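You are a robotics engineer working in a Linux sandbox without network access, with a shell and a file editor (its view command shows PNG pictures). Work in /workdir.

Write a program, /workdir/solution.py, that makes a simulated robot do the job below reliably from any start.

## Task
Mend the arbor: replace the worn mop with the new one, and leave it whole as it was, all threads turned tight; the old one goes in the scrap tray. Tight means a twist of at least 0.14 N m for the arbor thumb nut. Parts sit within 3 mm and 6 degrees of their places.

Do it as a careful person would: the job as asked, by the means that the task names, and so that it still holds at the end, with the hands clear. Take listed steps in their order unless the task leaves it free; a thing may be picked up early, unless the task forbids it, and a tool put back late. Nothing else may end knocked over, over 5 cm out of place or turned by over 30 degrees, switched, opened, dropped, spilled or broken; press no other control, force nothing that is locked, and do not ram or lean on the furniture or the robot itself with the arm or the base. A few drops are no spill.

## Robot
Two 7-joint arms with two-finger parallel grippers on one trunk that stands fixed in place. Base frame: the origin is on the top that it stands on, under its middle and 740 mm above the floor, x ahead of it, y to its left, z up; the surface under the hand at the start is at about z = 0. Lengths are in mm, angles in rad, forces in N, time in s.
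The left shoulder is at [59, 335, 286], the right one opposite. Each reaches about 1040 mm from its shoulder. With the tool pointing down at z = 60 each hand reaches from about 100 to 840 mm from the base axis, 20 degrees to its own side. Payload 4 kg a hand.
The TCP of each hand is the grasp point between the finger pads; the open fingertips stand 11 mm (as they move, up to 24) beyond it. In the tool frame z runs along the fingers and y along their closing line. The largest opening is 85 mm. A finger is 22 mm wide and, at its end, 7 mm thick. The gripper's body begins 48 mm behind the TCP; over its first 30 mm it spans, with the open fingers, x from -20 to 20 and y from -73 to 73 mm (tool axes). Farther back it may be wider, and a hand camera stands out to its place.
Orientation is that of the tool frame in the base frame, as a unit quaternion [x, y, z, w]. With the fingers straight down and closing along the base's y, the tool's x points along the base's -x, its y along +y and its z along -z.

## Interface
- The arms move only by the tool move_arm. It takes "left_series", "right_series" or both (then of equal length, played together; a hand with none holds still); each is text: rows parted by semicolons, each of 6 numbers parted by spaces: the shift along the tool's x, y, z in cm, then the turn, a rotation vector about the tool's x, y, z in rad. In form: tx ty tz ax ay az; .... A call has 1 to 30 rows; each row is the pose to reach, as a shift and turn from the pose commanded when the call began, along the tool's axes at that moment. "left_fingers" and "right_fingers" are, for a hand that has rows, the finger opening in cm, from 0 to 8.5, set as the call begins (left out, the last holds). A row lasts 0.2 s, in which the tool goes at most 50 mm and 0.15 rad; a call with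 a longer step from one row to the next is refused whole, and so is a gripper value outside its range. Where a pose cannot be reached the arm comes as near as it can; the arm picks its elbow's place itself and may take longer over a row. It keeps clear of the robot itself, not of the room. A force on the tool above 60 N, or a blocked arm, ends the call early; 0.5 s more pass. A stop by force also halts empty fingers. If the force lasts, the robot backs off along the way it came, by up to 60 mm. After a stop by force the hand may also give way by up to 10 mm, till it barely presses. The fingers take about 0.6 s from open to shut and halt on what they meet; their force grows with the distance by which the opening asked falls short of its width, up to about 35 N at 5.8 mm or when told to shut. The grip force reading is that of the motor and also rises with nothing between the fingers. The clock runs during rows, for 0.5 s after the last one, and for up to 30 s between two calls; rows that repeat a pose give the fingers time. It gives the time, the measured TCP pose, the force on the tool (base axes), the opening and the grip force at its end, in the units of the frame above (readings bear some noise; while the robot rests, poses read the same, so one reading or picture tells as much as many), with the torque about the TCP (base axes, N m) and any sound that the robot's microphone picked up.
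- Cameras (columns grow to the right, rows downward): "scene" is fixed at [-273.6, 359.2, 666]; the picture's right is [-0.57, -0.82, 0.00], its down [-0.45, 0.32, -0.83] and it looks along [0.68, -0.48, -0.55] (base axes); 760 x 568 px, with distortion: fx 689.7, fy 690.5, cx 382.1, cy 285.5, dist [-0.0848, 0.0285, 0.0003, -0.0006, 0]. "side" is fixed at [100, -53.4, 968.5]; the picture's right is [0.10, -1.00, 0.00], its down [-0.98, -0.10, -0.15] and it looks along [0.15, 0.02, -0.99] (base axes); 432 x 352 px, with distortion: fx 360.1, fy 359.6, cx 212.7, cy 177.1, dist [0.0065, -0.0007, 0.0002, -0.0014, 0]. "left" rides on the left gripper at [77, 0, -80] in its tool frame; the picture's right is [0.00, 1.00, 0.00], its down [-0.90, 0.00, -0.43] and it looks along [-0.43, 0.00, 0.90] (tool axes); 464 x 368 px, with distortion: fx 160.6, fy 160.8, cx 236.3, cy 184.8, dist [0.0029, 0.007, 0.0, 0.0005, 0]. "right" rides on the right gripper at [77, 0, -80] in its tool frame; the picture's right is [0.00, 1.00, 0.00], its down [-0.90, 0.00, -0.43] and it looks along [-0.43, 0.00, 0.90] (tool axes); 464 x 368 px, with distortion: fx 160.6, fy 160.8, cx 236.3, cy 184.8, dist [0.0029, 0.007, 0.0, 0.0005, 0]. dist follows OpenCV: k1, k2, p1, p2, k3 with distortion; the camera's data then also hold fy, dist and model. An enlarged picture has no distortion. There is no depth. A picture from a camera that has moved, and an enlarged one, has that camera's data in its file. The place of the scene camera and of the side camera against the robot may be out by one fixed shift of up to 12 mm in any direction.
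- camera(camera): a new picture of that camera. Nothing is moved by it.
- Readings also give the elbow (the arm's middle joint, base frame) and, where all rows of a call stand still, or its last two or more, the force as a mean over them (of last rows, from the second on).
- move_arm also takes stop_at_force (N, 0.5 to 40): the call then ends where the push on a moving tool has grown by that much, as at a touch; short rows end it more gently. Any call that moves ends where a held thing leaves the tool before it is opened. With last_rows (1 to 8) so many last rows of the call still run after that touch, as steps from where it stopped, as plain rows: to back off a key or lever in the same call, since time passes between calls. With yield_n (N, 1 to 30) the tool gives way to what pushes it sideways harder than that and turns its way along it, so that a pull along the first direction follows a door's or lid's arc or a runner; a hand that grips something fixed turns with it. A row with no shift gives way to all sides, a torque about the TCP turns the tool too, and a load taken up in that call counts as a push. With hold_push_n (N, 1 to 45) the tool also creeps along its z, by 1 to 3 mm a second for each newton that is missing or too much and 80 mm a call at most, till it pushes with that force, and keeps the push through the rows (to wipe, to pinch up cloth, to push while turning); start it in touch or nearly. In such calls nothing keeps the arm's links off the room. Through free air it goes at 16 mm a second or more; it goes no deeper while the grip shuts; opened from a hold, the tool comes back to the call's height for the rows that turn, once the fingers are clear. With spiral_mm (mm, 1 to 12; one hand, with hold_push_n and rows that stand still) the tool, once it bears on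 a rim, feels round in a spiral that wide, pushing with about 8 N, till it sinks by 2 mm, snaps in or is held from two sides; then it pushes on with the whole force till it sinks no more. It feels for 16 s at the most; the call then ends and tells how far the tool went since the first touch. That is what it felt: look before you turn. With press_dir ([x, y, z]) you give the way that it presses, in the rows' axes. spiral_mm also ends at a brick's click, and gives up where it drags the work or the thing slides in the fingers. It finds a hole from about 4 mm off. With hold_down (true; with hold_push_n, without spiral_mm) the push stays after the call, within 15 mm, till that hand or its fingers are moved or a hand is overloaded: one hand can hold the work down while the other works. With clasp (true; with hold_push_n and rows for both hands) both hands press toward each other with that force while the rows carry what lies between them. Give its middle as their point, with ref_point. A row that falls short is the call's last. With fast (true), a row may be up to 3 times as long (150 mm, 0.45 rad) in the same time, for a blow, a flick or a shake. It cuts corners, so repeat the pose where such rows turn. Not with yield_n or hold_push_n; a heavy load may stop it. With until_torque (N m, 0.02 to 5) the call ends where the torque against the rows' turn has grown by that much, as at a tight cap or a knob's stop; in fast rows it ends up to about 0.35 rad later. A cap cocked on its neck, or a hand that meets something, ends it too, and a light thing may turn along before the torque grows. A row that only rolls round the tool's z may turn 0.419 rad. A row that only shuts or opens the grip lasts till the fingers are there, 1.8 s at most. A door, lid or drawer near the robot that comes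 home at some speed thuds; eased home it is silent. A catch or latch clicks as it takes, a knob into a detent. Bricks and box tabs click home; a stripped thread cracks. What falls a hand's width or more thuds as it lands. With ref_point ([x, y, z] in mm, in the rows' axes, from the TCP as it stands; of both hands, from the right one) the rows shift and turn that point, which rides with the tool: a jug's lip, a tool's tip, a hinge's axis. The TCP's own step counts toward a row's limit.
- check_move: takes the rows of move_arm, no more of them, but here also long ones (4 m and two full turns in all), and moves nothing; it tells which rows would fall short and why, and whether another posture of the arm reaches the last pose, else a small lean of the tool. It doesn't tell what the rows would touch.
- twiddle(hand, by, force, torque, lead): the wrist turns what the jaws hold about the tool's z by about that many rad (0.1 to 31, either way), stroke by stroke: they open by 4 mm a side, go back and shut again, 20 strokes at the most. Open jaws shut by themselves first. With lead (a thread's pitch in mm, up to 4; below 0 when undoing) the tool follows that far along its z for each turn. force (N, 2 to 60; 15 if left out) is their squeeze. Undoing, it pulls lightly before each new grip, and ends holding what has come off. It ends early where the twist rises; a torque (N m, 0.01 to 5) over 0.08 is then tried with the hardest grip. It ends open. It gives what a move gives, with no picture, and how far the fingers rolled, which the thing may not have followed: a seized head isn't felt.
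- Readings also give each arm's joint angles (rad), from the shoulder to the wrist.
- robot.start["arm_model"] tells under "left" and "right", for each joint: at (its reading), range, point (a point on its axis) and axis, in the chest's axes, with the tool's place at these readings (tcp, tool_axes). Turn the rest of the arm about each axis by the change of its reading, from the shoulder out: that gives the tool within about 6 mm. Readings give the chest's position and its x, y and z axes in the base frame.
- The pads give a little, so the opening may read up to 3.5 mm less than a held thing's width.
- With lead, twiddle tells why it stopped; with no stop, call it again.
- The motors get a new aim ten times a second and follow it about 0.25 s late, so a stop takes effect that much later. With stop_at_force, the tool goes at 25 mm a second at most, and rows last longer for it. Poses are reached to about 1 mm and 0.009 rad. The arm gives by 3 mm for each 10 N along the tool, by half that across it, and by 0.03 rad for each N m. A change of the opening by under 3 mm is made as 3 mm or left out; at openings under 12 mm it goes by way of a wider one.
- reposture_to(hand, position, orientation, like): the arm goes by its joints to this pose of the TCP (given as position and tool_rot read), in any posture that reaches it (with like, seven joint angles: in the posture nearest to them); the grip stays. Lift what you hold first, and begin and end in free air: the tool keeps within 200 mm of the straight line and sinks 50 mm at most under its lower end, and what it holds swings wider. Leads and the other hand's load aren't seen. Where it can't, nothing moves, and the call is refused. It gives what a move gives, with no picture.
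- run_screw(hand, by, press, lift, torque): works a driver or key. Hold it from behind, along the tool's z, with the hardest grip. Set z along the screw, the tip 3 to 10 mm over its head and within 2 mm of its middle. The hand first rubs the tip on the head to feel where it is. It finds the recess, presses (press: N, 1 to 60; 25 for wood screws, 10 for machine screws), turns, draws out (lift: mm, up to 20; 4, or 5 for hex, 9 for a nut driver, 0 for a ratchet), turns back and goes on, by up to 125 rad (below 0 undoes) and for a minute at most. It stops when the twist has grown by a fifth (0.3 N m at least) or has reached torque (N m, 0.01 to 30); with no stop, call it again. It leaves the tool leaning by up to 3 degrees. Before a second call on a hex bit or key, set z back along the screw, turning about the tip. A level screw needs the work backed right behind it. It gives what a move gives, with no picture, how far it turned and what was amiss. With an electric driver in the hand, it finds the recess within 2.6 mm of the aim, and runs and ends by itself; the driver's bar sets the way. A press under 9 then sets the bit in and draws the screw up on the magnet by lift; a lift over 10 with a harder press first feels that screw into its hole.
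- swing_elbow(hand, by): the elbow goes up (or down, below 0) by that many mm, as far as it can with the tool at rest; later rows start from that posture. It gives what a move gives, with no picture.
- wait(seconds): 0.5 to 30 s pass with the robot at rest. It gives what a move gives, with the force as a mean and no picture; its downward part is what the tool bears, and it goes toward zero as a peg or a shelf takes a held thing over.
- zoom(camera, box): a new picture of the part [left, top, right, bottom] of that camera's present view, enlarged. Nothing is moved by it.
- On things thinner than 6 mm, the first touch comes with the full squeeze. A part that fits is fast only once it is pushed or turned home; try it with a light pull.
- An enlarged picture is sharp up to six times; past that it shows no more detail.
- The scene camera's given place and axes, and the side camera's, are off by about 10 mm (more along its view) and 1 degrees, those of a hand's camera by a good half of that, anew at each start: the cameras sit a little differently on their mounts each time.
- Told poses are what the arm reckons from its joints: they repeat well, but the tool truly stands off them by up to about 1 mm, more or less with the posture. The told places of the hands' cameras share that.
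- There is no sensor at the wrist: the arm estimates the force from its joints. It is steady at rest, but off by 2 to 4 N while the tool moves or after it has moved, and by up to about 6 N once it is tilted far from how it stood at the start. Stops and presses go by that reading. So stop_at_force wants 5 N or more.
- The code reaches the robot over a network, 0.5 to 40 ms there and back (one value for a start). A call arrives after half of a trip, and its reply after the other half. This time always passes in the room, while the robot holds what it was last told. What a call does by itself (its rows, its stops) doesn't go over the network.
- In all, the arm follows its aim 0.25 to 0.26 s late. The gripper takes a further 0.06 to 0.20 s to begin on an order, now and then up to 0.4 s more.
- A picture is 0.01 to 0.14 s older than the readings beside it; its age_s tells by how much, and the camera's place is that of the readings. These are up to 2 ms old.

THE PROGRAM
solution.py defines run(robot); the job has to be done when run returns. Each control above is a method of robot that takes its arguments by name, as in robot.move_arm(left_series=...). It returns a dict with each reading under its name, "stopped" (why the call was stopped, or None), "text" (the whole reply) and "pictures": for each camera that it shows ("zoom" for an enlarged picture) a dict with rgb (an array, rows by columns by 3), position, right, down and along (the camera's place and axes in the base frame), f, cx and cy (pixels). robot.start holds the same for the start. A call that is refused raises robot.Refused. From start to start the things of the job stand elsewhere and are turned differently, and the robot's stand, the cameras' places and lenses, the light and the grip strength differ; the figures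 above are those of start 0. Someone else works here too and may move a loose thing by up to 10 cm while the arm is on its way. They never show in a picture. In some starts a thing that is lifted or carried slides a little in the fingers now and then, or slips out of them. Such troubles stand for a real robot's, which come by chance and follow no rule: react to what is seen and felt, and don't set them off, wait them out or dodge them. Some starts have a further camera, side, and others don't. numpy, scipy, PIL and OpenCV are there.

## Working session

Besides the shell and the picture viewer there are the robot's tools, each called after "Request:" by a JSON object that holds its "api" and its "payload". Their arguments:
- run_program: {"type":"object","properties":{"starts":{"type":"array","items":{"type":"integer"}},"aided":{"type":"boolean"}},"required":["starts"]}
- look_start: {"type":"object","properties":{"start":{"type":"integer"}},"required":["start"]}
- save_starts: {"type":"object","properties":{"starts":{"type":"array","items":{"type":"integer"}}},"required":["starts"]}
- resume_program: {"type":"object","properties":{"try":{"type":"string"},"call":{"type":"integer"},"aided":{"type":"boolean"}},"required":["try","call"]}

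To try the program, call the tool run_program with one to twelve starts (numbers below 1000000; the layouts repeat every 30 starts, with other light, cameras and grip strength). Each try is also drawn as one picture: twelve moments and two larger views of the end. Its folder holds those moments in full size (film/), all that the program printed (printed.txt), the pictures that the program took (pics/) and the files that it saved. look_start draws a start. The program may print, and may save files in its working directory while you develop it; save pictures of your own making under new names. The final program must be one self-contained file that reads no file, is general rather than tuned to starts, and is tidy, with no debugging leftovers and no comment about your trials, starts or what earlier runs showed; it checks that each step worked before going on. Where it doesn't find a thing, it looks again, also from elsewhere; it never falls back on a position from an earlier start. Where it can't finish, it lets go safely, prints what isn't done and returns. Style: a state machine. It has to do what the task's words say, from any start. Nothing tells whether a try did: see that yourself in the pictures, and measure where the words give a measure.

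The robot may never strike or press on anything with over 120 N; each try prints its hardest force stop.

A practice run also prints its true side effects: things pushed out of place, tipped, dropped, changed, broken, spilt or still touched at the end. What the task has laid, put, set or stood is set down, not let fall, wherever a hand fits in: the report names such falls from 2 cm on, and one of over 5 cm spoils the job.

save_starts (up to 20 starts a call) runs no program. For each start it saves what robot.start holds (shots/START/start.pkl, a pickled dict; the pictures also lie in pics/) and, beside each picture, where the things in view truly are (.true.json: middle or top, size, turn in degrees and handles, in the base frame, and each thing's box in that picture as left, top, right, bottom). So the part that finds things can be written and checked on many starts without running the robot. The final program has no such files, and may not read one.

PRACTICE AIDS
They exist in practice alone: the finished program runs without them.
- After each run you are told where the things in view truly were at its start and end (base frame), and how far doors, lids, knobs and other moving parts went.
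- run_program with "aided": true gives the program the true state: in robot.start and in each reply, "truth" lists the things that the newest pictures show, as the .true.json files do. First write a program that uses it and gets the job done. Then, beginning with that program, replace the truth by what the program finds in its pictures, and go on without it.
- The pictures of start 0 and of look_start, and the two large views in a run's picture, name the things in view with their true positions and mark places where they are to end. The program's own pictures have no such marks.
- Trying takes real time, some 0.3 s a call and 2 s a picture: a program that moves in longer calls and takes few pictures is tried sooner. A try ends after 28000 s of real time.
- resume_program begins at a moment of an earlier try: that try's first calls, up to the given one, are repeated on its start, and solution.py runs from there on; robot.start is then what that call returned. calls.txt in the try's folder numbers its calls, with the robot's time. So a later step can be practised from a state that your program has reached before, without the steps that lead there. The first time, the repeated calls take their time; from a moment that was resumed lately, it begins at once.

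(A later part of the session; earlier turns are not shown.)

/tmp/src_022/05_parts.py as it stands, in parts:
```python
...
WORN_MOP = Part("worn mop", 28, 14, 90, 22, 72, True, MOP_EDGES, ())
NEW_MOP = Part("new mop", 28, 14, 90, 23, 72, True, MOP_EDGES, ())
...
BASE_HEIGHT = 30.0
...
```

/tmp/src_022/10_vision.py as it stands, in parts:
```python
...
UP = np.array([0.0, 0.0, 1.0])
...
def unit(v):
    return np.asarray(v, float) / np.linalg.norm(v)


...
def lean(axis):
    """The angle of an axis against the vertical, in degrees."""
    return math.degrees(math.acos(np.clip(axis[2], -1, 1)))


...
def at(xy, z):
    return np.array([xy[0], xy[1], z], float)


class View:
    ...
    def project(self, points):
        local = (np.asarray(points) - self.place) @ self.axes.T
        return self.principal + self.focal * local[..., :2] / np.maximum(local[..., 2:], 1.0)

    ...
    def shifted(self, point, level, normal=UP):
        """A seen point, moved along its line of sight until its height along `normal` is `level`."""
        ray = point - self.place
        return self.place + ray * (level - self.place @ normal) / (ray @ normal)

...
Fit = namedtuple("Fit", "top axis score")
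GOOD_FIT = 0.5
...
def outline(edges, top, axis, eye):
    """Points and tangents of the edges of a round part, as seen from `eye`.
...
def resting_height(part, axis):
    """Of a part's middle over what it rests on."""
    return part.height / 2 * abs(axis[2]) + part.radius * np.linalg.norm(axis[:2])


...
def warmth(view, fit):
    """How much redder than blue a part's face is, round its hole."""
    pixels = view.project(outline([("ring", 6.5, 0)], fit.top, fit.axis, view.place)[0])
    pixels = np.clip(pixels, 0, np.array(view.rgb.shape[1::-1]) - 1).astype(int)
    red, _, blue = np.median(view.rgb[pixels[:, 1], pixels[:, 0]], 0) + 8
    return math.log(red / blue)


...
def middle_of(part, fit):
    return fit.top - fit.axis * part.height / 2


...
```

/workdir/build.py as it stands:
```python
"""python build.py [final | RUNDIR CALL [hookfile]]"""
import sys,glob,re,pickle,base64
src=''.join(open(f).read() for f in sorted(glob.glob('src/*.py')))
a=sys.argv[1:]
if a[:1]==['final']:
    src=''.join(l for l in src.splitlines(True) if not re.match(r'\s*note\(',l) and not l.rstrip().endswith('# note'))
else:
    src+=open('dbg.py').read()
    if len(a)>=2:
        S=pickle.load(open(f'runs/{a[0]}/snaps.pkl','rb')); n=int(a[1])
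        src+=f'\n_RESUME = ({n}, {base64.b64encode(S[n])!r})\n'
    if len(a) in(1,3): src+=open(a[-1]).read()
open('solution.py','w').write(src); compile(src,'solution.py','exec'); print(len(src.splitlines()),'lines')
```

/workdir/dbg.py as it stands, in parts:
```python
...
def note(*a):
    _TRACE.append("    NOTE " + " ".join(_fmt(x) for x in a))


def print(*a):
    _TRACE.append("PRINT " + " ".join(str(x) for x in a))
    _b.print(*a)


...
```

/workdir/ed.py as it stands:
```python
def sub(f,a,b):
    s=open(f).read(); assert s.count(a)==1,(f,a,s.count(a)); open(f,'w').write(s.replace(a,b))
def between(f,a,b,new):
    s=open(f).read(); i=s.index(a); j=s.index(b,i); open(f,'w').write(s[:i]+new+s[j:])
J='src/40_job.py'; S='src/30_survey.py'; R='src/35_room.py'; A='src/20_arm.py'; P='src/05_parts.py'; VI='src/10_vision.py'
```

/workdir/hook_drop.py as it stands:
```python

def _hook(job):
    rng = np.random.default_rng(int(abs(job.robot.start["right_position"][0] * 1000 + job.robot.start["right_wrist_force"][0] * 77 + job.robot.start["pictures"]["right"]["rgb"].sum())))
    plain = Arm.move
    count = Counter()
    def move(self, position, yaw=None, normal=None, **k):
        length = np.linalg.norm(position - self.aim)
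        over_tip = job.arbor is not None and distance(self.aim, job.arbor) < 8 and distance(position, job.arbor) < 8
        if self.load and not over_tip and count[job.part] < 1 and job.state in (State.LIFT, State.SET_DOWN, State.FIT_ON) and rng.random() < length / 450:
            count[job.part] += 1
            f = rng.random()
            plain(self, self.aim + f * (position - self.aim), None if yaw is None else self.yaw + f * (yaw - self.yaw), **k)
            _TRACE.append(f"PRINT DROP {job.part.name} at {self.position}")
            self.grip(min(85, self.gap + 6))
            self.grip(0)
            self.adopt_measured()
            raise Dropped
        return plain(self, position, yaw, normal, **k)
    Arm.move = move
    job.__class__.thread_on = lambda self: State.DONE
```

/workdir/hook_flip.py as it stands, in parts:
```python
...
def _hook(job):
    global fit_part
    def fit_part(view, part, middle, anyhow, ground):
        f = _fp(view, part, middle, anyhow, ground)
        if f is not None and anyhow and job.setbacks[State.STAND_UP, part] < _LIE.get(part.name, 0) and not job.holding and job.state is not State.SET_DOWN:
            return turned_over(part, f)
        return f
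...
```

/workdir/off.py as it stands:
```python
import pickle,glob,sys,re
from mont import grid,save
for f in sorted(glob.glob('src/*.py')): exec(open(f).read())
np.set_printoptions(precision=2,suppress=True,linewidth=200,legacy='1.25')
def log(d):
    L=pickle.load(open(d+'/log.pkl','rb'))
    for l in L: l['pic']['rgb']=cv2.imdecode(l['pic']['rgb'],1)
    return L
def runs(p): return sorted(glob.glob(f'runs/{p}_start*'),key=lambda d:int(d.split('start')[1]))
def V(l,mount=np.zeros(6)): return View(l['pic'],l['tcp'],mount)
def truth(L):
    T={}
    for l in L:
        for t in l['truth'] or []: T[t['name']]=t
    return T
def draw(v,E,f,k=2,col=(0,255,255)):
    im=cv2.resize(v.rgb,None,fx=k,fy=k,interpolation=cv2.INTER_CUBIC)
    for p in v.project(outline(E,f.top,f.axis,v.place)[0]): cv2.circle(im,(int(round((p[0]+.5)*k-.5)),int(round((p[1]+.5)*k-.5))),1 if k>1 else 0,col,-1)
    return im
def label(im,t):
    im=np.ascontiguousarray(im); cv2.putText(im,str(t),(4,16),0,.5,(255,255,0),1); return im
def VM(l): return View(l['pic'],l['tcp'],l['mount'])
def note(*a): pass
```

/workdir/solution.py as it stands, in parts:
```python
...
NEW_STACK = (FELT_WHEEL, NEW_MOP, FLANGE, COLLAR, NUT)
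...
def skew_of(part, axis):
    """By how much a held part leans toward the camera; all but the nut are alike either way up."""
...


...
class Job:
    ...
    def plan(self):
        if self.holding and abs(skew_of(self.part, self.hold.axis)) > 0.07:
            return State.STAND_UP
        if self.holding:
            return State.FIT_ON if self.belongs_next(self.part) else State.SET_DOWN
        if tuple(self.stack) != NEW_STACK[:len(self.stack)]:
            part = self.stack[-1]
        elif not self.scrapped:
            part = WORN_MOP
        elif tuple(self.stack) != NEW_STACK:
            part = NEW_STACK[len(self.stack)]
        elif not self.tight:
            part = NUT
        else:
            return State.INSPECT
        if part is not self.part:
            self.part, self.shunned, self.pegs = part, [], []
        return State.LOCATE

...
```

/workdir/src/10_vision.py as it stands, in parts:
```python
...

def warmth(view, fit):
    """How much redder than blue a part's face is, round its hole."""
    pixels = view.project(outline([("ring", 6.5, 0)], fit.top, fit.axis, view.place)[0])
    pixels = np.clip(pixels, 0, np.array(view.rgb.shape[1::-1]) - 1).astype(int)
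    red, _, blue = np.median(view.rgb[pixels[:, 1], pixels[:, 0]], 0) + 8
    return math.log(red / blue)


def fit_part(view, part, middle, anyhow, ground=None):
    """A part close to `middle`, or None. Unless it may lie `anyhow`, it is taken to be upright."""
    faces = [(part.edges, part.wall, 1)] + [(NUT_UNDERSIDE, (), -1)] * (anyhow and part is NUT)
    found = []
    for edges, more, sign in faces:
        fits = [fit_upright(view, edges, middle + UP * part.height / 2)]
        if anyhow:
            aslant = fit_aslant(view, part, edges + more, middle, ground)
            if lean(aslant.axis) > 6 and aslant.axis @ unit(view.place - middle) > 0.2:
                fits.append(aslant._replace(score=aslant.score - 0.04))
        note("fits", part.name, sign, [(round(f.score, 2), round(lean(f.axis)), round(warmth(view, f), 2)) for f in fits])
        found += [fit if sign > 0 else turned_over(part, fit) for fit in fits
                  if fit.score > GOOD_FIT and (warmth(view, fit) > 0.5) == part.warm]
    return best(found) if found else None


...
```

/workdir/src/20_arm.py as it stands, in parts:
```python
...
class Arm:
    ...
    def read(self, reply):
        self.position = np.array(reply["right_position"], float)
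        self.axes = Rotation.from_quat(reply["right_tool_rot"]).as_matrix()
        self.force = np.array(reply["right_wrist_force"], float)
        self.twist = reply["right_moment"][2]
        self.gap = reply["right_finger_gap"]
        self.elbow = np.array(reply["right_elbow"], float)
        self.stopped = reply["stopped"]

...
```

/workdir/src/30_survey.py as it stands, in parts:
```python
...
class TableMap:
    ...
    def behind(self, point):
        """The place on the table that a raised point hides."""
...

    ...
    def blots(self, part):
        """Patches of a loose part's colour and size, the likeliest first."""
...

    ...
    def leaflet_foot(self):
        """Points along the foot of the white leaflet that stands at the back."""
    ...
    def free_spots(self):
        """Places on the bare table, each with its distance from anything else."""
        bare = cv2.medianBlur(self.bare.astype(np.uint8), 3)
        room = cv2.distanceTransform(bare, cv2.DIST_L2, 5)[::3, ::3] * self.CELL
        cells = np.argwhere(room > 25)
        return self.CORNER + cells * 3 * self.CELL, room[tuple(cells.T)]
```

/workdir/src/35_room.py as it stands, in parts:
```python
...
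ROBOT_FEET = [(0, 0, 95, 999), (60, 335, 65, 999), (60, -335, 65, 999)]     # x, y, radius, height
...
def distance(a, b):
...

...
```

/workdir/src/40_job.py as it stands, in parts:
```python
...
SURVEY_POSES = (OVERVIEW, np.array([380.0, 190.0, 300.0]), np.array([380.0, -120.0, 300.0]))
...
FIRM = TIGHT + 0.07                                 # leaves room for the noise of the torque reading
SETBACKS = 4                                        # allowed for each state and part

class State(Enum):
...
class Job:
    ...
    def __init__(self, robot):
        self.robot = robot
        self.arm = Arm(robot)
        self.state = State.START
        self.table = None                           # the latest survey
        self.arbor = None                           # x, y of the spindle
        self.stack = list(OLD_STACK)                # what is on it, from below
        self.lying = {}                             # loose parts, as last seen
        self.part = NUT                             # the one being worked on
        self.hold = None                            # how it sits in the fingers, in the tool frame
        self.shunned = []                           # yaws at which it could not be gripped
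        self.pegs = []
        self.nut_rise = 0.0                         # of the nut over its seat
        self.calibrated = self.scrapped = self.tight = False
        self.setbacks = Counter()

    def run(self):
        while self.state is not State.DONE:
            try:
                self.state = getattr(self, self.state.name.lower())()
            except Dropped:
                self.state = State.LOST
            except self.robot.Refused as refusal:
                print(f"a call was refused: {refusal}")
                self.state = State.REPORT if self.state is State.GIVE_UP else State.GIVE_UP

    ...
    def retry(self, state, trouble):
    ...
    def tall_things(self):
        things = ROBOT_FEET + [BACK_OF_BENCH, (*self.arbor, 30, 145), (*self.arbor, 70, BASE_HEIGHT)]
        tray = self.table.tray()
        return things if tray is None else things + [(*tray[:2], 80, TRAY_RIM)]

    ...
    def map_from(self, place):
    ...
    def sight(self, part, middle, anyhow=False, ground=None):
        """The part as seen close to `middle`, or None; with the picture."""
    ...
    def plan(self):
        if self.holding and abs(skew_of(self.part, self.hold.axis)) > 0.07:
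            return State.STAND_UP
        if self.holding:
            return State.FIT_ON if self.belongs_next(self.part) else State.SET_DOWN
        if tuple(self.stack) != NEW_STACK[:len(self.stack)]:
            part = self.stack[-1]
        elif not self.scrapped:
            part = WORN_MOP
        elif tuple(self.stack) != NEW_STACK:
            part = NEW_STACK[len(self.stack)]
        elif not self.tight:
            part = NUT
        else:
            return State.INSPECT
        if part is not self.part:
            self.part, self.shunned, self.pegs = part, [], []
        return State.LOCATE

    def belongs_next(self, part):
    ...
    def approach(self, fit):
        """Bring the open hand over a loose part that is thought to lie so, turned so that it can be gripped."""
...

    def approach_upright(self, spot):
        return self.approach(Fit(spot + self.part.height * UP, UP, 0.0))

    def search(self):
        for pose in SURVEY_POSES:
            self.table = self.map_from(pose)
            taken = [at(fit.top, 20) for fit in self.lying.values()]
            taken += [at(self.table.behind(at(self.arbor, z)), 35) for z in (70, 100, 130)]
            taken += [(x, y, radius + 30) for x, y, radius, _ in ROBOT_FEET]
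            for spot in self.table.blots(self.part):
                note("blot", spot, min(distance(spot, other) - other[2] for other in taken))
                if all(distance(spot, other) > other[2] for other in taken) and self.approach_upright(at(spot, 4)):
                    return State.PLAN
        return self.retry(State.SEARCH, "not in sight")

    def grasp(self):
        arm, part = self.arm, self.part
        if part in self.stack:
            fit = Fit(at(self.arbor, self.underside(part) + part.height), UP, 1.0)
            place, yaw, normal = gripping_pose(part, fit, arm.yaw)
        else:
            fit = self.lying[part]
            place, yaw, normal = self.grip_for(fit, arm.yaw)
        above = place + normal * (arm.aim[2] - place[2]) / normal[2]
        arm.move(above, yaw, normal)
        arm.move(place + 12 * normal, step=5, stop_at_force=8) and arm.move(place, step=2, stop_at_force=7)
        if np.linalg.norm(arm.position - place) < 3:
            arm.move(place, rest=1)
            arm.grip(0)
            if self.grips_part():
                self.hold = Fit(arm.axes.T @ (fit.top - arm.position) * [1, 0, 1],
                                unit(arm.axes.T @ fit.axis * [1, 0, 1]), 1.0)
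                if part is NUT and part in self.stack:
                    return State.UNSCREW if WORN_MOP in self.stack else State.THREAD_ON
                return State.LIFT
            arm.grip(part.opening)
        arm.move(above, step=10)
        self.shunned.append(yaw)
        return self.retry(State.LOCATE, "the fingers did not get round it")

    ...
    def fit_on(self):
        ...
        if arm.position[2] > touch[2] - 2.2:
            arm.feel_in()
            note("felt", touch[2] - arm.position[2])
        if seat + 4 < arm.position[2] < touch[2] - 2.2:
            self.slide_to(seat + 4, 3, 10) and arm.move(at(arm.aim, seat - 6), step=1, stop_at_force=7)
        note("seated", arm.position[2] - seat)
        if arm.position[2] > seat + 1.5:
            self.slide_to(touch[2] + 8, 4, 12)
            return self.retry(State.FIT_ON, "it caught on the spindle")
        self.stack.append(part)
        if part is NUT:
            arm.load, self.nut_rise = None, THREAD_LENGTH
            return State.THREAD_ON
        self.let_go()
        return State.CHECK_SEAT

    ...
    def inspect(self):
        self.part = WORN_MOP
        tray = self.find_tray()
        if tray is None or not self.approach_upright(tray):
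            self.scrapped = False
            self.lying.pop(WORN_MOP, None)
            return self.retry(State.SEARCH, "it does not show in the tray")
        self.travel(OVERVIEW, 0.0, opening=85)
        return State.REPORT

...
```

```bash
cd /workdir; cat > /tmp/e.py <<'EOF'
import sys; sys.path.insert(0,'/workdir')
from ed import *
# colour checks
between(VI,'def warmth(view, fit):','def fit_part(','''def ring_colour(view, fit, radius):
    """The logarithms of red, green and blue along a ring on a part's face."""
    pixels = view.project(outline([("ring", radius, 0)], fit.top, fit.axis, view.place)[0])
    pixels = np.clip(pixels, 0, np.array(view.rgb.shape[1::-1]) - 1).astype(int)
    return np.log(np.median(view.rgb[pixels[:, 1], pixels[:, 0]], 0) + 8)


def has_colours_of(part, view, fit):
    """Brass and leather are warm and steel is not; only the new mop's cloth is paler than its hub."""
    hub, rim = (ring_colour(view, fit, radius) for radius in (6.5, 0.85 * part.radius))
    note("colours", part.name, fit.score, hub[0] - hub[2], rim[1] - hub[1])
    if part in (WORN_MOP, NEW_MOP) and (rim[1] > hub[1] + 0.2) != (part is NEW_MOP):
        return False
    return (hub[0] > hub[2] + 0.5) == part.warm


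''')
sub(VI,', round(lean(f.axis)), round(warmth(view, f), 2)) for f in fits])',', round(lean(f.axis))) for f in fits])')
sub(VI,'if fit.score > GOOD_FIT and (warmth(view, fit) > 0.5) == part.warm]','if fit.score > GOOD_FIT and has_colours_of(part, view, fit)]')
sub(A,'''        self.elbow = np.array(reply["right_elbow"], float)\n''','')
sub(S,'cells = np.argwhere(room > 25)','cells = np.argwhere(room >= min(25, room.max()))')
sub(J,'SETBACKS = 4 ','SETBACKS = 6 ')
sub(J,'''            except self.robot.Refused as refusal:
                print(f"a call was refused: {refusal}")
''','''            except (self.robot.Refused, ValueError, cv2.error) as error:
                print(f"{self.state.name} cannot go on: {error}")
                note("TRACEBACK", _tb.format_exc())
''')
sub(J,'''        self.shunned = []                           # yaws at which it could not be gripped
''','''        self.taken_square = True                    # false if it was leaning when it was gripped
        self.shunned = []                           # yaws at which it could not be gripped
''')
sub(J,'''            return State.FIT_ON if self.belongs_next(self.part) else State.SET_DOWN''',
'''            return State.FIT_ON if self.belongs_next(self.part) and self.taken_square else State.SET_DOWN''')
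sub(J,'''                                unit(arm.axes.T @ fit.axis * [1, 0, 1]), 1.0)
''','''                                unit(arm.axes.T @ fit.axis * [1, 0, 1]), 1.0)
                self.taken_square = lean(fit.axis) < 1 or self.setbacks[State.GRASP, part] > 1
                self.setbacks[State.GRASP, part] += not self.taken_square
''')
sub(J,'return self.retry(State.FIT_ON, "it caught on the spindle")','return self.retry(State.SET_DOWN, "it caught on the spindle")')
sub(J,'''        tray = self.table.tray()
        return things if tray is None''','''        things += [(x + 45, y, 30, 265) for x, y, _ in self.table.leaflet_foot()]
        tray = self.table.tray()
        return things if tray is None''')
between(J,'    def search(self):','    def grasp(self):','''    def guesses(self):
        """How the loose part may lie: where its outline shows from afar, then where only its colour does."""
        part, table = self.part, self.table
        taken = [at(fit.top, 20) for fit in self.lying.values()]
        taken += [at(table.behind(at(self.arbor, z)), 35) for z in (70, 100, 130)]
        taken += [(x, y, radius + 30) for x, y, radius, _ in ROBOT_FEET]
        leaflet = table.leaflet_foot()
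        outlined, coloured = [], []
        for spot in table.blots(part):
            note("blot", spot, min(distance(spot, other) - other[2] for other in taken))
            if any(distance(spot, other) < other[2] for other in taken):
                continue
            fit, view = self.sight(part, spot - part.height / 2 * UP, anyhow=True)
            if fit is not None:
                middle = middle_of(part, fit)
                height = np.clip(middle[2], *(resting_height(part, fit.axis) + np.array([0, BASE_HEIGHT])))
                outlined.append(fit._replace(top=fit.top - middle + view.shifted(middle, height)))
            if spot[0] < 420 and all(distance(spot, foot) > 60 for foot in leaflet):
                coloured += [Fit(view.shifted(spot, level + part.height), UP, 0.0) for level in (4, BASE_HEIGHT)]
        return outlined + coloured

    def search(self):
        for pose in SURVEY_POSES:
            self.table = self.map_from(pose)
            if any(self.approach(guess) for guess in self.guesses()):
                return State.PLAN
        return self.retry(State.SEARCH, "not in sight")

''')
sub(J,'''    def approach_upright(self, spot):
        return self.approach(Fit(spot + self.part.height * UP, UP, 0.0))

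''','')
sub(J,'not self.approach_upright(tray):','not self.approach(Fit(tray + WORN_MOP.height * UP, UP, 0.0)):')
EOF
python /tmp/e.py && python build.py hook_drop.py; cat t18.py; ls runs | tail -20
```

```text
1520 lines
from off import *
ims=[]
for d in runs('022')+runs('023')+runs('027'):
    L=log(d); T=truth(L[:14])
    ks=[k for k,x in enumerate(L) if x['box']==[0,0,260,210] and abs(x['tcp'][0]-300)<3 and x['tcp'][2]>290]
    k=ks[1]; vs=[VM(L[k]),VM(L[k+1])]; m=TableMap(vs)
    P=np.array(m.leaflet_foot())
    t=T.get('arbor leaflet') or truth(L)['arbor leaflet']; c=np.array(t['centre'][:2]); a=np.radians(t['yaw']); u=np.array([np.cos(a),np.sin(a)]); v=np.array([-u[1],u[0]]); v*=np.sign(v[0])
    f=c-v*96.5
    print(d[5:],'true foot x',(f+u*210).round(),(f-u*210).round(),'n',len(P), len(P) and (((P[:,:2]-f)@v).round()[[0,len(P)//4,len(P)//2,-1]],((P[:,:2]-f)@v).min().round(),P[[0,-1],1].round()))
    im=np.clip(np.exp(m.colour[...,2:3])*90*np.stack([np.exp(m.colour[...,0]),np.ones(m.SHAPE),np.exp(m.colour[...,1])],-1),0,255).astype(np.uint8)*m.seen[...,None]
    im=np.ascontiguousarray(im.astype(np.uint8))
    for p in P:
        q=((p[:2]-m.CORNER)/2).astype(int); cv2.circle(im,(int(q[1]),int(q[0])),2,(255,0,255),-1)
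    ims.append(label(im[60:240,60:500],d[5:]))
save('pics/log.png',grid(ims,4))
022_start24
022_start3
022_start9
023_start12
023_start18
023_start21
023_start26
023_start29
023_start31
023_start47
023_start5
024_start4
025_start4
026_start4
027_start10
027_start13
027_start2
027_start6
027_start7
027_start8
```

```bash
cd /workdir; cat > /tmp/e.py <<'EOF'
import sys; sys.path.insert(0,'/workdir')
from ed import *
sub(J,'''lean(fit.axis) < 1 or self.setbacks[State.GRASP, part] > 1
                self.setbacks[State.GRASP, part] += not self.taken_square
''','''lean(fit.axis) < 1
''')
between(J,'        if self.holding and abs(skew_of','        if tuple(self.stack) != NEW_STACK[:len','''        if self.holding:
            if abs(skew_of(self.part, self.hold.axis)) > 0.07:
                return State.STAND_UP
            if not self.belongs_next(self.part):
                return State.SET_DOWN
            return State.FIT_ON if self.taken_square else self.retry(State.SET_DOWN, "it leaned when it was gripped")
''')
EOF
python /tmp/e.py && python build.py hook_drop.py; python -m pyflakes solution.py 2>/dev/null | head; cat off.py | head -60
```

```text
1521 lines
import pickle,glob,sys,re
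from mont import grid,save
for f in sorted(glob.glob('src/*.py')): exec(open(f).read())
np.set_printoptions(precision=2,suppress=True,linewidth=200,legacy='1.25')
def log(d):
    L=pickle.load(open(d+'/log.pkl','rb'))
    for l in L: l['pic']['rgb']=cv2.imdecode(l['pic']['rgb'],1)
    return L
def runs(p): return sorted(glob.glob(f'runs/{p}_start*'),key=lambda d:int(d.split('start')[1]))
def V(l,mount=np.zeros(6)): return View(l['pic'],l['tcp'],mount)
def truth(L):
    T={}
    for l in L:
        for t in l['truth'] or []: T[t['name']]=t
    return T
def draw(v,E,f,k=2,col=(0,255,255)):
    im=cv2.resize(v.rgb,None,fx=k,fy=k,interpolation=cv2.INTER_CUBIC)
    for p in v.project(outline(E,f.top,f.axis,v.place)[0]): cv2.circle(im,(int(round((p[0]+.5)*k-.5)),int(round((p[1]+.5)*k-.5))),1 if k>1 else 0,col,-1)
    return im
def label(im,t):
    im=np.ascontiguousarray(im); cv2.putText(im,str(t),(4,16),0,.5,(255,255,0),1); return im
def VM(l): return View(l['pic'],l['tcp'],l['mount'])
def note(*a): pass
```

Request:
{"api": "run_program", "payload": {"starts": [7,10,13,14,15,16,19,20], "aided": true}}

```text
start 7: the program ran to its end; ended at 926 s after 568 calls; force stops 0; side effects: pa nut is still touched; picture: runs/028_start7/film.png
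truly, at the start (base frame, mm): polishing arbor middle [208.0, 18.0, 70.0], turned -58.0 degrees; felt wheel middle [208.0, 18.0, 72.0], turned -58.0 degrees; new mop middle [330.0, 189.0, 13.0], turned 138.0 degrees; arbor flange middle [208.0, 18.0, 108.0], turned -58.0 degrees; arbor collar middle [208.0, 18.0, 120.0], turned -58.0 degrees; arbor thumb nut middle [208.0, 18.0, 136.0], turned -58.0 degrees; worn mop middle [208.0, 18.0, 97.0], turned -58.0 degrees; scrap top [270.0, -175.0, 4.0], turned -92.0 degrees; arbor leaflet middle [541.0, 129.0, 133.0], turned -96.0 degrees; scrap tray middle [270.0, -175.0, 14.0], turned -92.0 degrees; mop peg board middle [227.0, 282.0, 10.0], turned -87.0 degrees
truly, at the end (base frame, mm): polishing arbor middle [208.0, 18.0, 70.0], turned -58.0 degrees; felt wheel middle [208.0, 18.0, 72.0], turned -58.0 degrees; new mop middle [208.0, 18.0, 97.0], turned 157.0 degrees; arbor flange middle [208.0, 18.0, 108.0], turned -63.0 degrees; arbor collar middle [208.0, 18.0, 120.0], turned 19.0 degrees; arbor thumb nut middle [208.0, 18.0, 143.0], turned 59.0 degrees; worn mop middle [271.0, -175.0, 11.0], turned 21.0 degrees; scrap top [270.0, -175.0, 4.0], turned -92.0 degrees; scrap tray middle [270.0, -175.0, 14.0], turned -92.0 degrees; duster middle [268.0, 550.0, 22.0], its own corners [[304.0, 573.0, 1.0], [247.0, 632.0, 1.0], [288.0, 639.0, 29.0], [219.0, 469.0, 1.0]], 18% lying open; mop peg board middle [227.0, 282.0, 10.0], turned -87.0 degrees; arbor leaflet middle [541.0, 129.0, 133.0], turned -96.0 degrees
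thumb nut: it slipped out
worn mop: it slipped out
worn mop: not where it was
worn mop: the fingers did not get round it
worn mop: not where it was
new mop: it leaned when it was gripped
new mop: it slipped out
flange: it slipped out
flange: it slipped out
collar: not where it was
collar: it slipped out

start 10: the program ran to its end; ended at 1201 s after 676 calls; force stops 0; side effects: pa nut is still touched; picture: runs/028_start10/film.png
truly, at the start (base frame, mm): polishing arbor middle [362.0, -22.0, 70.0], turned -121.0 degrees; arbor flange middle [362.0, -22.0, 62.0], turned -121.0 degrees; felt wheel middle [362.0, -22.0, 72.0], turned -121.0 degrees; brass spacer middle [362.0, -22.0, 84.0], turned -121.0 degrees; new mop middle [304.0, 196.0, 17.0], turned 61.0 degrees; arbor flange middle [362.0, -22.0, 108.0], turned -121.0 degrees; arbor collar middle [362.0, -22.0, 120.0], turned -121.0 degrees; arbor thumb nut middle [362.0, -22.0, 136.0], turned -121.0 degrees; worn mop middle [362.0, -22.0, 97.0], turned -121.0 degrees; scrap top [319.0, -194.0, 4.0], turned -96.0 degrees; arbor leaflet middle [572.0, -28.0, 133.0], turned -92.0 degrees; scrap tray middle [319.0, -194.0, 14.0], turned -96.0 degrees; mop peg board middle [281.0, 232.0, 10.0], turned -98.0 degrees
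truly, at the end (base frame, mm): polishing arbor middle [363.0, -21.0, 70.0], turned -121.0 degrees; arbor flange middle [362.0, -22.0, 62.0], turned -121.0 degrees; felt wheel middle [362.0, -22.0, 72.0], turned -121.0 degrees; brass spacer middle [362.0, -21.0, 84.0], turned -121.0 degrees; new mop middle [362.0, -21.0, 97.0], turned -152.0 degrees; arbor flange middle [363.0, -21.0, 108.0], turned -104.0 degrees; arbor collar middle [363.0, -21.0, 120.0], turned -122.0 degrees; arbor thumb nut middle [363.0, -21.0, 143.0], turned 116.0 degrees; worn mop middle [319.0, -196.0, 11.0], turned 104.0 degrees; scrap top [318.0, -196.0, 4.0], turned -97.0 degrees; arbor leaflet middle [573.0, -28.0, 133.0], turned -92.0 degrees; scrap tray middle [318.0, -196.0, 14.0], turned -97.0 degrees; mop peg board middle [281.0, 232.0, 10.0], turned -98.0 degrees; duster middle [318.0, 500.0, 23.0], its own corners [[354.0, 523.0, 1.0], [297.0, 582.0, 1.0], [340.0, 588.0, 28.0], [269.0, 419.0, 1.0]], 18% lying open
thumb nut: it slipped out
worn mop: it slipped out
worn mop: the fingers did not get round it
worn mop: not where it was
worn mop: not in sight
worn mop: not in sight
worn mop: laid down to stand it upright
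new mop: it slipped out
new mop: it leaned when it was gripped
flange: it slipped out
thumb nut: laid down to stand it upright
thumb nut: laid down to stand it upright

start 13: the program ran to its end; ended at 625 s after 393 calls; force stops 0; side effects: pa nut is still touched; picture: runs/028_start13/film.png
truly, at the start (base frame, mm): polishing arbor middle [233.0, -59.0, 70.0], turned -91.0 degrees; felt wheel middle [233.0, -59.0, 72.0], turned -91.0 degrees; new mop middle [353.0, 116.0, 17.0], turned 50.0 degrees; arbor flange middle [233.0, -59.0, 108.0], turned -91.0 degrees; arbor collar middle [233.0, -59.0, 120.0], turned -91.0 degrees; arbor thumb nut middle [233.0, -59.0, 136.0], turned -91.0 degrees; worn mop middle [233.0, -59.0, 97.0], turned -91.0 degrees; scrap top [315.0, -206.0, 4.0], turned -98.0 degrees; arbor leaflet middle [575.0, -155.0, 133.0], turned -82.0 degrees; mop peg board middle [289.0, 173.0, 10.0], turned -91.0 degrees; scrap tray middle [315.0, -206.0, 14.0], turned -98.0 degrees
truly, at the end (base frame, mm): polishing arbor middle [233.0, -59.0, 70.0], turned -91.0 degrees; felt wheel middle [233.0, -59.0, 72.0], turned -91.0 degrees; new mop middle [233.0, -59.0, 97.0], turned 81.0 degrees; arbor flange middle [233.0, -59.0, 108.0], turned -129.0 degrees; arbor collar middle [233.0, -59.0, 120.0], turned -180.0 degrees; arbor thumb nut middle [233.0, -59.0, 143.0], turned 22.0 degrees; worn mop middle [316.0, -207.0, 11.0], turned 156.0 degrees; scrap top [315.0, -206.0, 4.0], turned -98.0 degrees; scrap tray middle [315.0, -206.0, 14.0], turned -98.0 degrees; mop peg board middle [289.0, 173.0, 10.0], turned -91.0 degrees; duster middle [318.0, 449.0, 23.0], its own corners [[354.0, 473.0, 1.0], [297.0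, 532.0, 1.0], [340.0, 538.0, 28.0], [269.0, 369.0, 1.0]], 18% lying open; arbor leaflet middle [575.0, -155.0, 133.0], turned -82.0 degrees
flange: it slipped out
worn mop: it slipped out
new mop: it slipped out
collar: it slipped out
collar: the fingers did not get round it
collar: the fingers did not get round it
collar: the fingers did not get round it

start 14: the program ran to its end; ended at 664 s after 419 calls; force stops 0; side effects: pa nut is still touched; picture: runs/028_start14/film.png
truly, at the start (base frame, mm): polishing arbor middle [287.0, -32.0, 70.0], turned -63.0 degrees; felt wheel middle [287.0, -32.0, 72.0], turned -63.0 degrees; new mop middle [342.0, 183.0, 12.0], turned -137.0 degrees; arbor flange middle [287.0, -32.0, 108.0], turned -63.0 degrees; arbor collar middle [287.0, -32.0, 120.0], turned -63.0 degrees; arbor thumb nut middle [287.0, -32.0, 136.0], turned -63.0 degrees; worn mop middle [287.0, -32.0, 97.0], turned -63.0 degrees; scrap top [268.0, -186.0, 4.0], turned -89.0 degrees; arbor leaflet middle [556.0, 24.0, 133.0], turned -90.0 degrees; mop peg board middle [241.0, 229.0, 10.0], turned -90.0 degrees; scrap tray middle [268.0, -186.0, 14.0], turned -89.0 degrees; stamping block middle [600.0, -520.0, 15.0], turned -82.0 degrees
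truly, at the end (base frame, mm): 
collar: it slipped out
worn mop: it slipped out
new mop: it slipped out
flange: it slipped out
thumb nut: not where it was
thumb nut: it slipped out

start 15: the program ran to its end; ended at 703 s after 458 calls; force stops 0; side effects: pa nut is still touched; picture: runs/028_start15/film.png
truly, at the start (base frame, mm): polishing arbor middle [178.0, -46.0, 70.0], turned -74.0 degrees; felt wheel middle [178.0, -46.0, 72.0], turned -74.0 degrees; new mop middle [361.0, 248.0, 17.0], turned 87.0 degrees; arbor flange middle [178.0, -46.0, 108.0], turned -74.0 degrees; arbor collar middle [178.0, -46.0, 120.0], turned -74.0 degrees; arbor thumb nut middle [178.0, -46.0, 136.0], turned -74.0 degrees; worn mop middle [178.0, -46.0, 97.0], turned -74.0 degrees; scrap top [313.0, -236.0, 4.0], turned -75.0 degrees; scrap tray middle [313.0, -236.0, 14.0], turned -75.0 degrees; arbor leaflet middle [594.0, -44.0, 133.0], turned -94.0 degrees; mop peg board middle [292.0, 239.0, 10.0], turned -84.0 degrees
truly, at the end (base frame, mm): polishing arbor middle [178.0, -46.0, 70.0], turned -74.0 degrees; felt wheel middle [178.0, -46.0, 72.0], turned -74.0 degrees; new mop middle [178.0, -46.0, 97.0], turned 151.0 degrees; arbor flange middle [178.0, -46.0, 108.0], turned 40.0 degrees; arbor collar middle [178.0, -46.0, 120.0], turned -49.0 degrees; arbor thumb nut middle [178.0, -46.0, 143.0], turned 29.0 degrees; worn mop middle [314.0, -236.0, 11.0], turned -46.0 degrees; scrap top [313.0, -236.0, 4.0], turned -75.0 degrees; scrap tray middle [313.0, -236.0, 14.0], turned -75.0 degrees; duster middle [318.0, 500.0, 23.0], its own corners [[354.0, 523.0, 1.0], [297.0, 582.0, 1.0], [340.0, 588.0, 28.0], [269.0, 419.0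, 1.0]], 18% lying open; mop peg board middle [292.0, 239.0, 10.0], turned -84.0 degrees; arbor leaflet middle [594.0, -44.0, 133.0], turned -94.0 degrees
thumb nut: its views do not agree
thumb nut: its views do not agree
thumb nut: its views do not agree
flange: it slipped out
worn mop: it slipped out
worn mop: the fingers did not get round it
new mop: it slipped out
collar: not where it was
collar: it slipped out

start 16: the program ran to its end; ended at 717 s after 430 calls; force stops 0; side effects: pa nut is still touched; picture: runs/028_start16/film.png
truly, at the start (base frame, mm): polishing arbor middle [214.0, 66.0, 70.0], turned -116.0 degrees; felt wheel middle [214.0, 66.0, 72.0], turned -116.0 degrees; new mop middle [255.0, 242.0, 17.0], turned 89.0 degrees; arbor flange middle [214.0, 66.0, 108.0], turned -116.0 degrees; arbor collar middle [214.0, 66.0, 120.0], turned -116.0 degrees; arbor thumb nut middle [214.0, 66.0, 136.0], turned -116.0 degrees; worn mop middle [214.0, 66.0, 97.0], turned -116.0 degrees; scrap top [260.0, -100.0, 4.0], turned -90.0 degrees; arbor leaflet middle [560.0, 80.0, 133.0], turned -91.0 degrees; scrap tray middle [260.0, -100.0, 14.0], turned -90.0 degrees; mop peg board middle [240.0, 310.0, 10.0], turned -90.0 degrees
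truly, at the end (base frame, mm): polishing arbor middle [214.0, 66.0, 70.0], turned -116.0 degrees; felt wheel middle [214.0, 66.0, 72.0], turned -116.0 degrees; new mop middle [214.0, 67.0, 97.0], turned 148.0 degrees; arbor flange middle [214.0, 67.0, 108.0], turned -84.0 degrees; arbor collar middle [214.0, 67.0, 120.0], turned 18.0 degrees; arbor thumb nut middle [214.0, 66.0, 143.0], turned -12.0 degrees; worn mop middle [259.0, -97.0, 11.0], turned -162.0 degrees; scrap top [259.0, -98.0, 4.0], turned -89.0 degrees; scrap tray middle [259.0, -98.0, 14.0], turned -89.0 degrees; duster middle [268.0, 600.0, 23.0], its own corners [[304.0, 623.0, 1.0], [247.0, 682.0, 1.0], [290.0, 688.0, 28.0], [219.0, 519.0, 1.0]], 18% lying open; mop peg board middle [240.0, 310.0, 10.0], turned -90.0 degrees; arbor leaflet middle [560.0, 80.0, 133.0], turned -91.0 degrees
thumb nut: it slipped out onto the spindle
collar: it slipped out
flange: it slipped out
worn mop: it slipped out
new mop: it slipped out
collar: laid down to stand it upright
thumb nut: it slipped out

start 19: the program ran to its end; ended at 2893 s after 1583 calls; force stops 0; side effects: none; picture: runs/028_start19/film.png
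truly, at the start (base frame, mm): polishing arbor middle [299.0, 29.0, 70.0], turned -78.0 degrees; felt wheel middle [299.0, 29.0, 72.0], turned -78.0 degrees; new mop middle [420.0, 169.0, 7.0], turned -21.0 degrees; arbor flange middle [299.0, 29.0, 108.0], turned -78.0 degrees; arbor collar middle [299.0, 29.0, 120.0], turned -78.0 degrees; arbor thumb nut middle [299.0, 29.0, 136.0], turned -78.0 degrees; worn mop middle [299.0, 29.0, 97.0], turned -78.0 degrees; scrap top [319.0, -157.0, 4.0], turned -67.0 degrees; arbor leaflet middle [592.0, 32.0, 133.0], turned -86.0 degrees; scrap tray middle [319.0, -157.0, 14.0], turned -67.0 degrees; mop peg board middle [232.0, 287.0, 10.0], turned -100.0 degrees
truly, at the end (base frame, mm): polishing arbor middle [299.0, 29.0, 70.0], turned -78.0 degrees; felt wheel middle [298.0, 29.0, 72.0], turned -77.0 degrees; new mop middle [420.0, 169.0, 7.0], turned -21.0 degrees; arbor flange middle [298.0, 28.0, 108.0], turned -80.0 degrees; arbor collar middle [-2.0, -62.0, 9.0], turned 113.0 degrees; arbor thumb nut middle [185.0, 55.0, 7.0], turned -28.0 degrees; worn mop middle [299.0, 28.0, 97.0], turned -81.0 degrees; scrap top [319.0, -157.0, 4.0], turned -67.0 degrees; duster middle [318.0, 549.0, 22.0], its own corners [[354.0, 573.0, 1.0], [297.0, 632.0, 1.0], [338.0, 640.0, 30.0], [269.0, 469.0, 1.0]], 18% lying open; scrap tray middle [319.0, -157.0, 14.0], turned -67.0 degrees; arbor leaflet middle [592.0, 32.0, 133.0], turned -86.0 degrees; mop peg board middle [232.0, 287.0, 10.0], turned -100.0 degrees
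thumb nut: its views do not agree
thumb nut: it slipped out
collar: it slipped out
collar: not in sight
collar: not in sight
collar: not in sight
collar: not in sight
collar: not in sight
collar: not in sight
collar: not in sight
Not done: the new mop is not on the arbor; the collar is not on the arbor; the thumb nut is not on the arbor; the worn mop is not in the scrap tray; the thumb nut has not been turned tight.

start 20: the program ran to its end; ended at 622 s after 401 calls; force stops 0; side effects: pa nut is still touched; picture: runs/028_start20/film.png
truly, at the start (base frame, mm): polishing arbor middle [242.0, 0.0, 70.0], turned -104.0 degrees; felt wheel middle [242.0, 0.0, 72.0], turned -104.0 degrees; new mop middle [367.0, 204.0, 15.0], turned -116.0 degrees; arbor flange middle [242.0, 0.0, 108.0], turned -104.0 degrees; arbor collar middle [242.0, 0.0, 120.0], turned -104.0 degrees; arbor thumb nut middle [242.0, 0.0, 136.0], turned -104.0 degrees; worn mop middle [242.0, 0.0, 97.0], turned -104.0 degrees; scrap top [315.0, -184.0, 4.0], turned -95.0 degrees; arbor leaflet middle [568.0, 21.0, 133.0], turned -76.0 degrees; scrap tray middle [315.0, -184.0, 14.0], turned -95.0 degrees; mop peg board middle [287.0, 306.0, 10.0], turned -92.0 degrees
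truly, at the end (base frame, mm): polishing arbor middle [242.0, 0.0, 70.0], turned -104.0 degrees; felt wheel middle [242.0, 0.0, 72.0], turned -104.0 degrees; new mop middle [242.0, 1.0, 97.0], turned -73.0 degrees; arbor flange middle [243.0, 0.0, 108.0], turned 55.0 degrees; arbor collar middle [242.0, 0.0, 120.0], turned -133.0 degrees; arbor thumb nut middle [242.0, 0.0, 143.0], turned 28.0 degrees; worn mop middle [316.0, -184.0, 11.0], turned -140.0 degrees; scrap top [315.0, -184.0, 4.0], turned -95.0 degrees; scrap tray middle [315.0, -184.0, 14.0], turned -95.0 degrees; duster middle [318.0, 550.0, 23.0], its own corners [[354.0, 573.0, 1.0], [297.0, 632.0, 1.0], [340.0, 638.0, 28.0], [269.0, 469.0, 1.0]], 18% lying open; arbor leaflet middle [568.0, 21.0, 133.0], turned -76.0 degrees; mop peg board middle [287.0, 306.0, 10.0], turned -92.0 degrees
thumb nut: it slipped out onto the spindle
thumb nut: it slipped out
collar: it slipped out
new mop: it leaned when it was gripped
new mop: it slipped out
new mop: not in sight
flange: it slipped out
```

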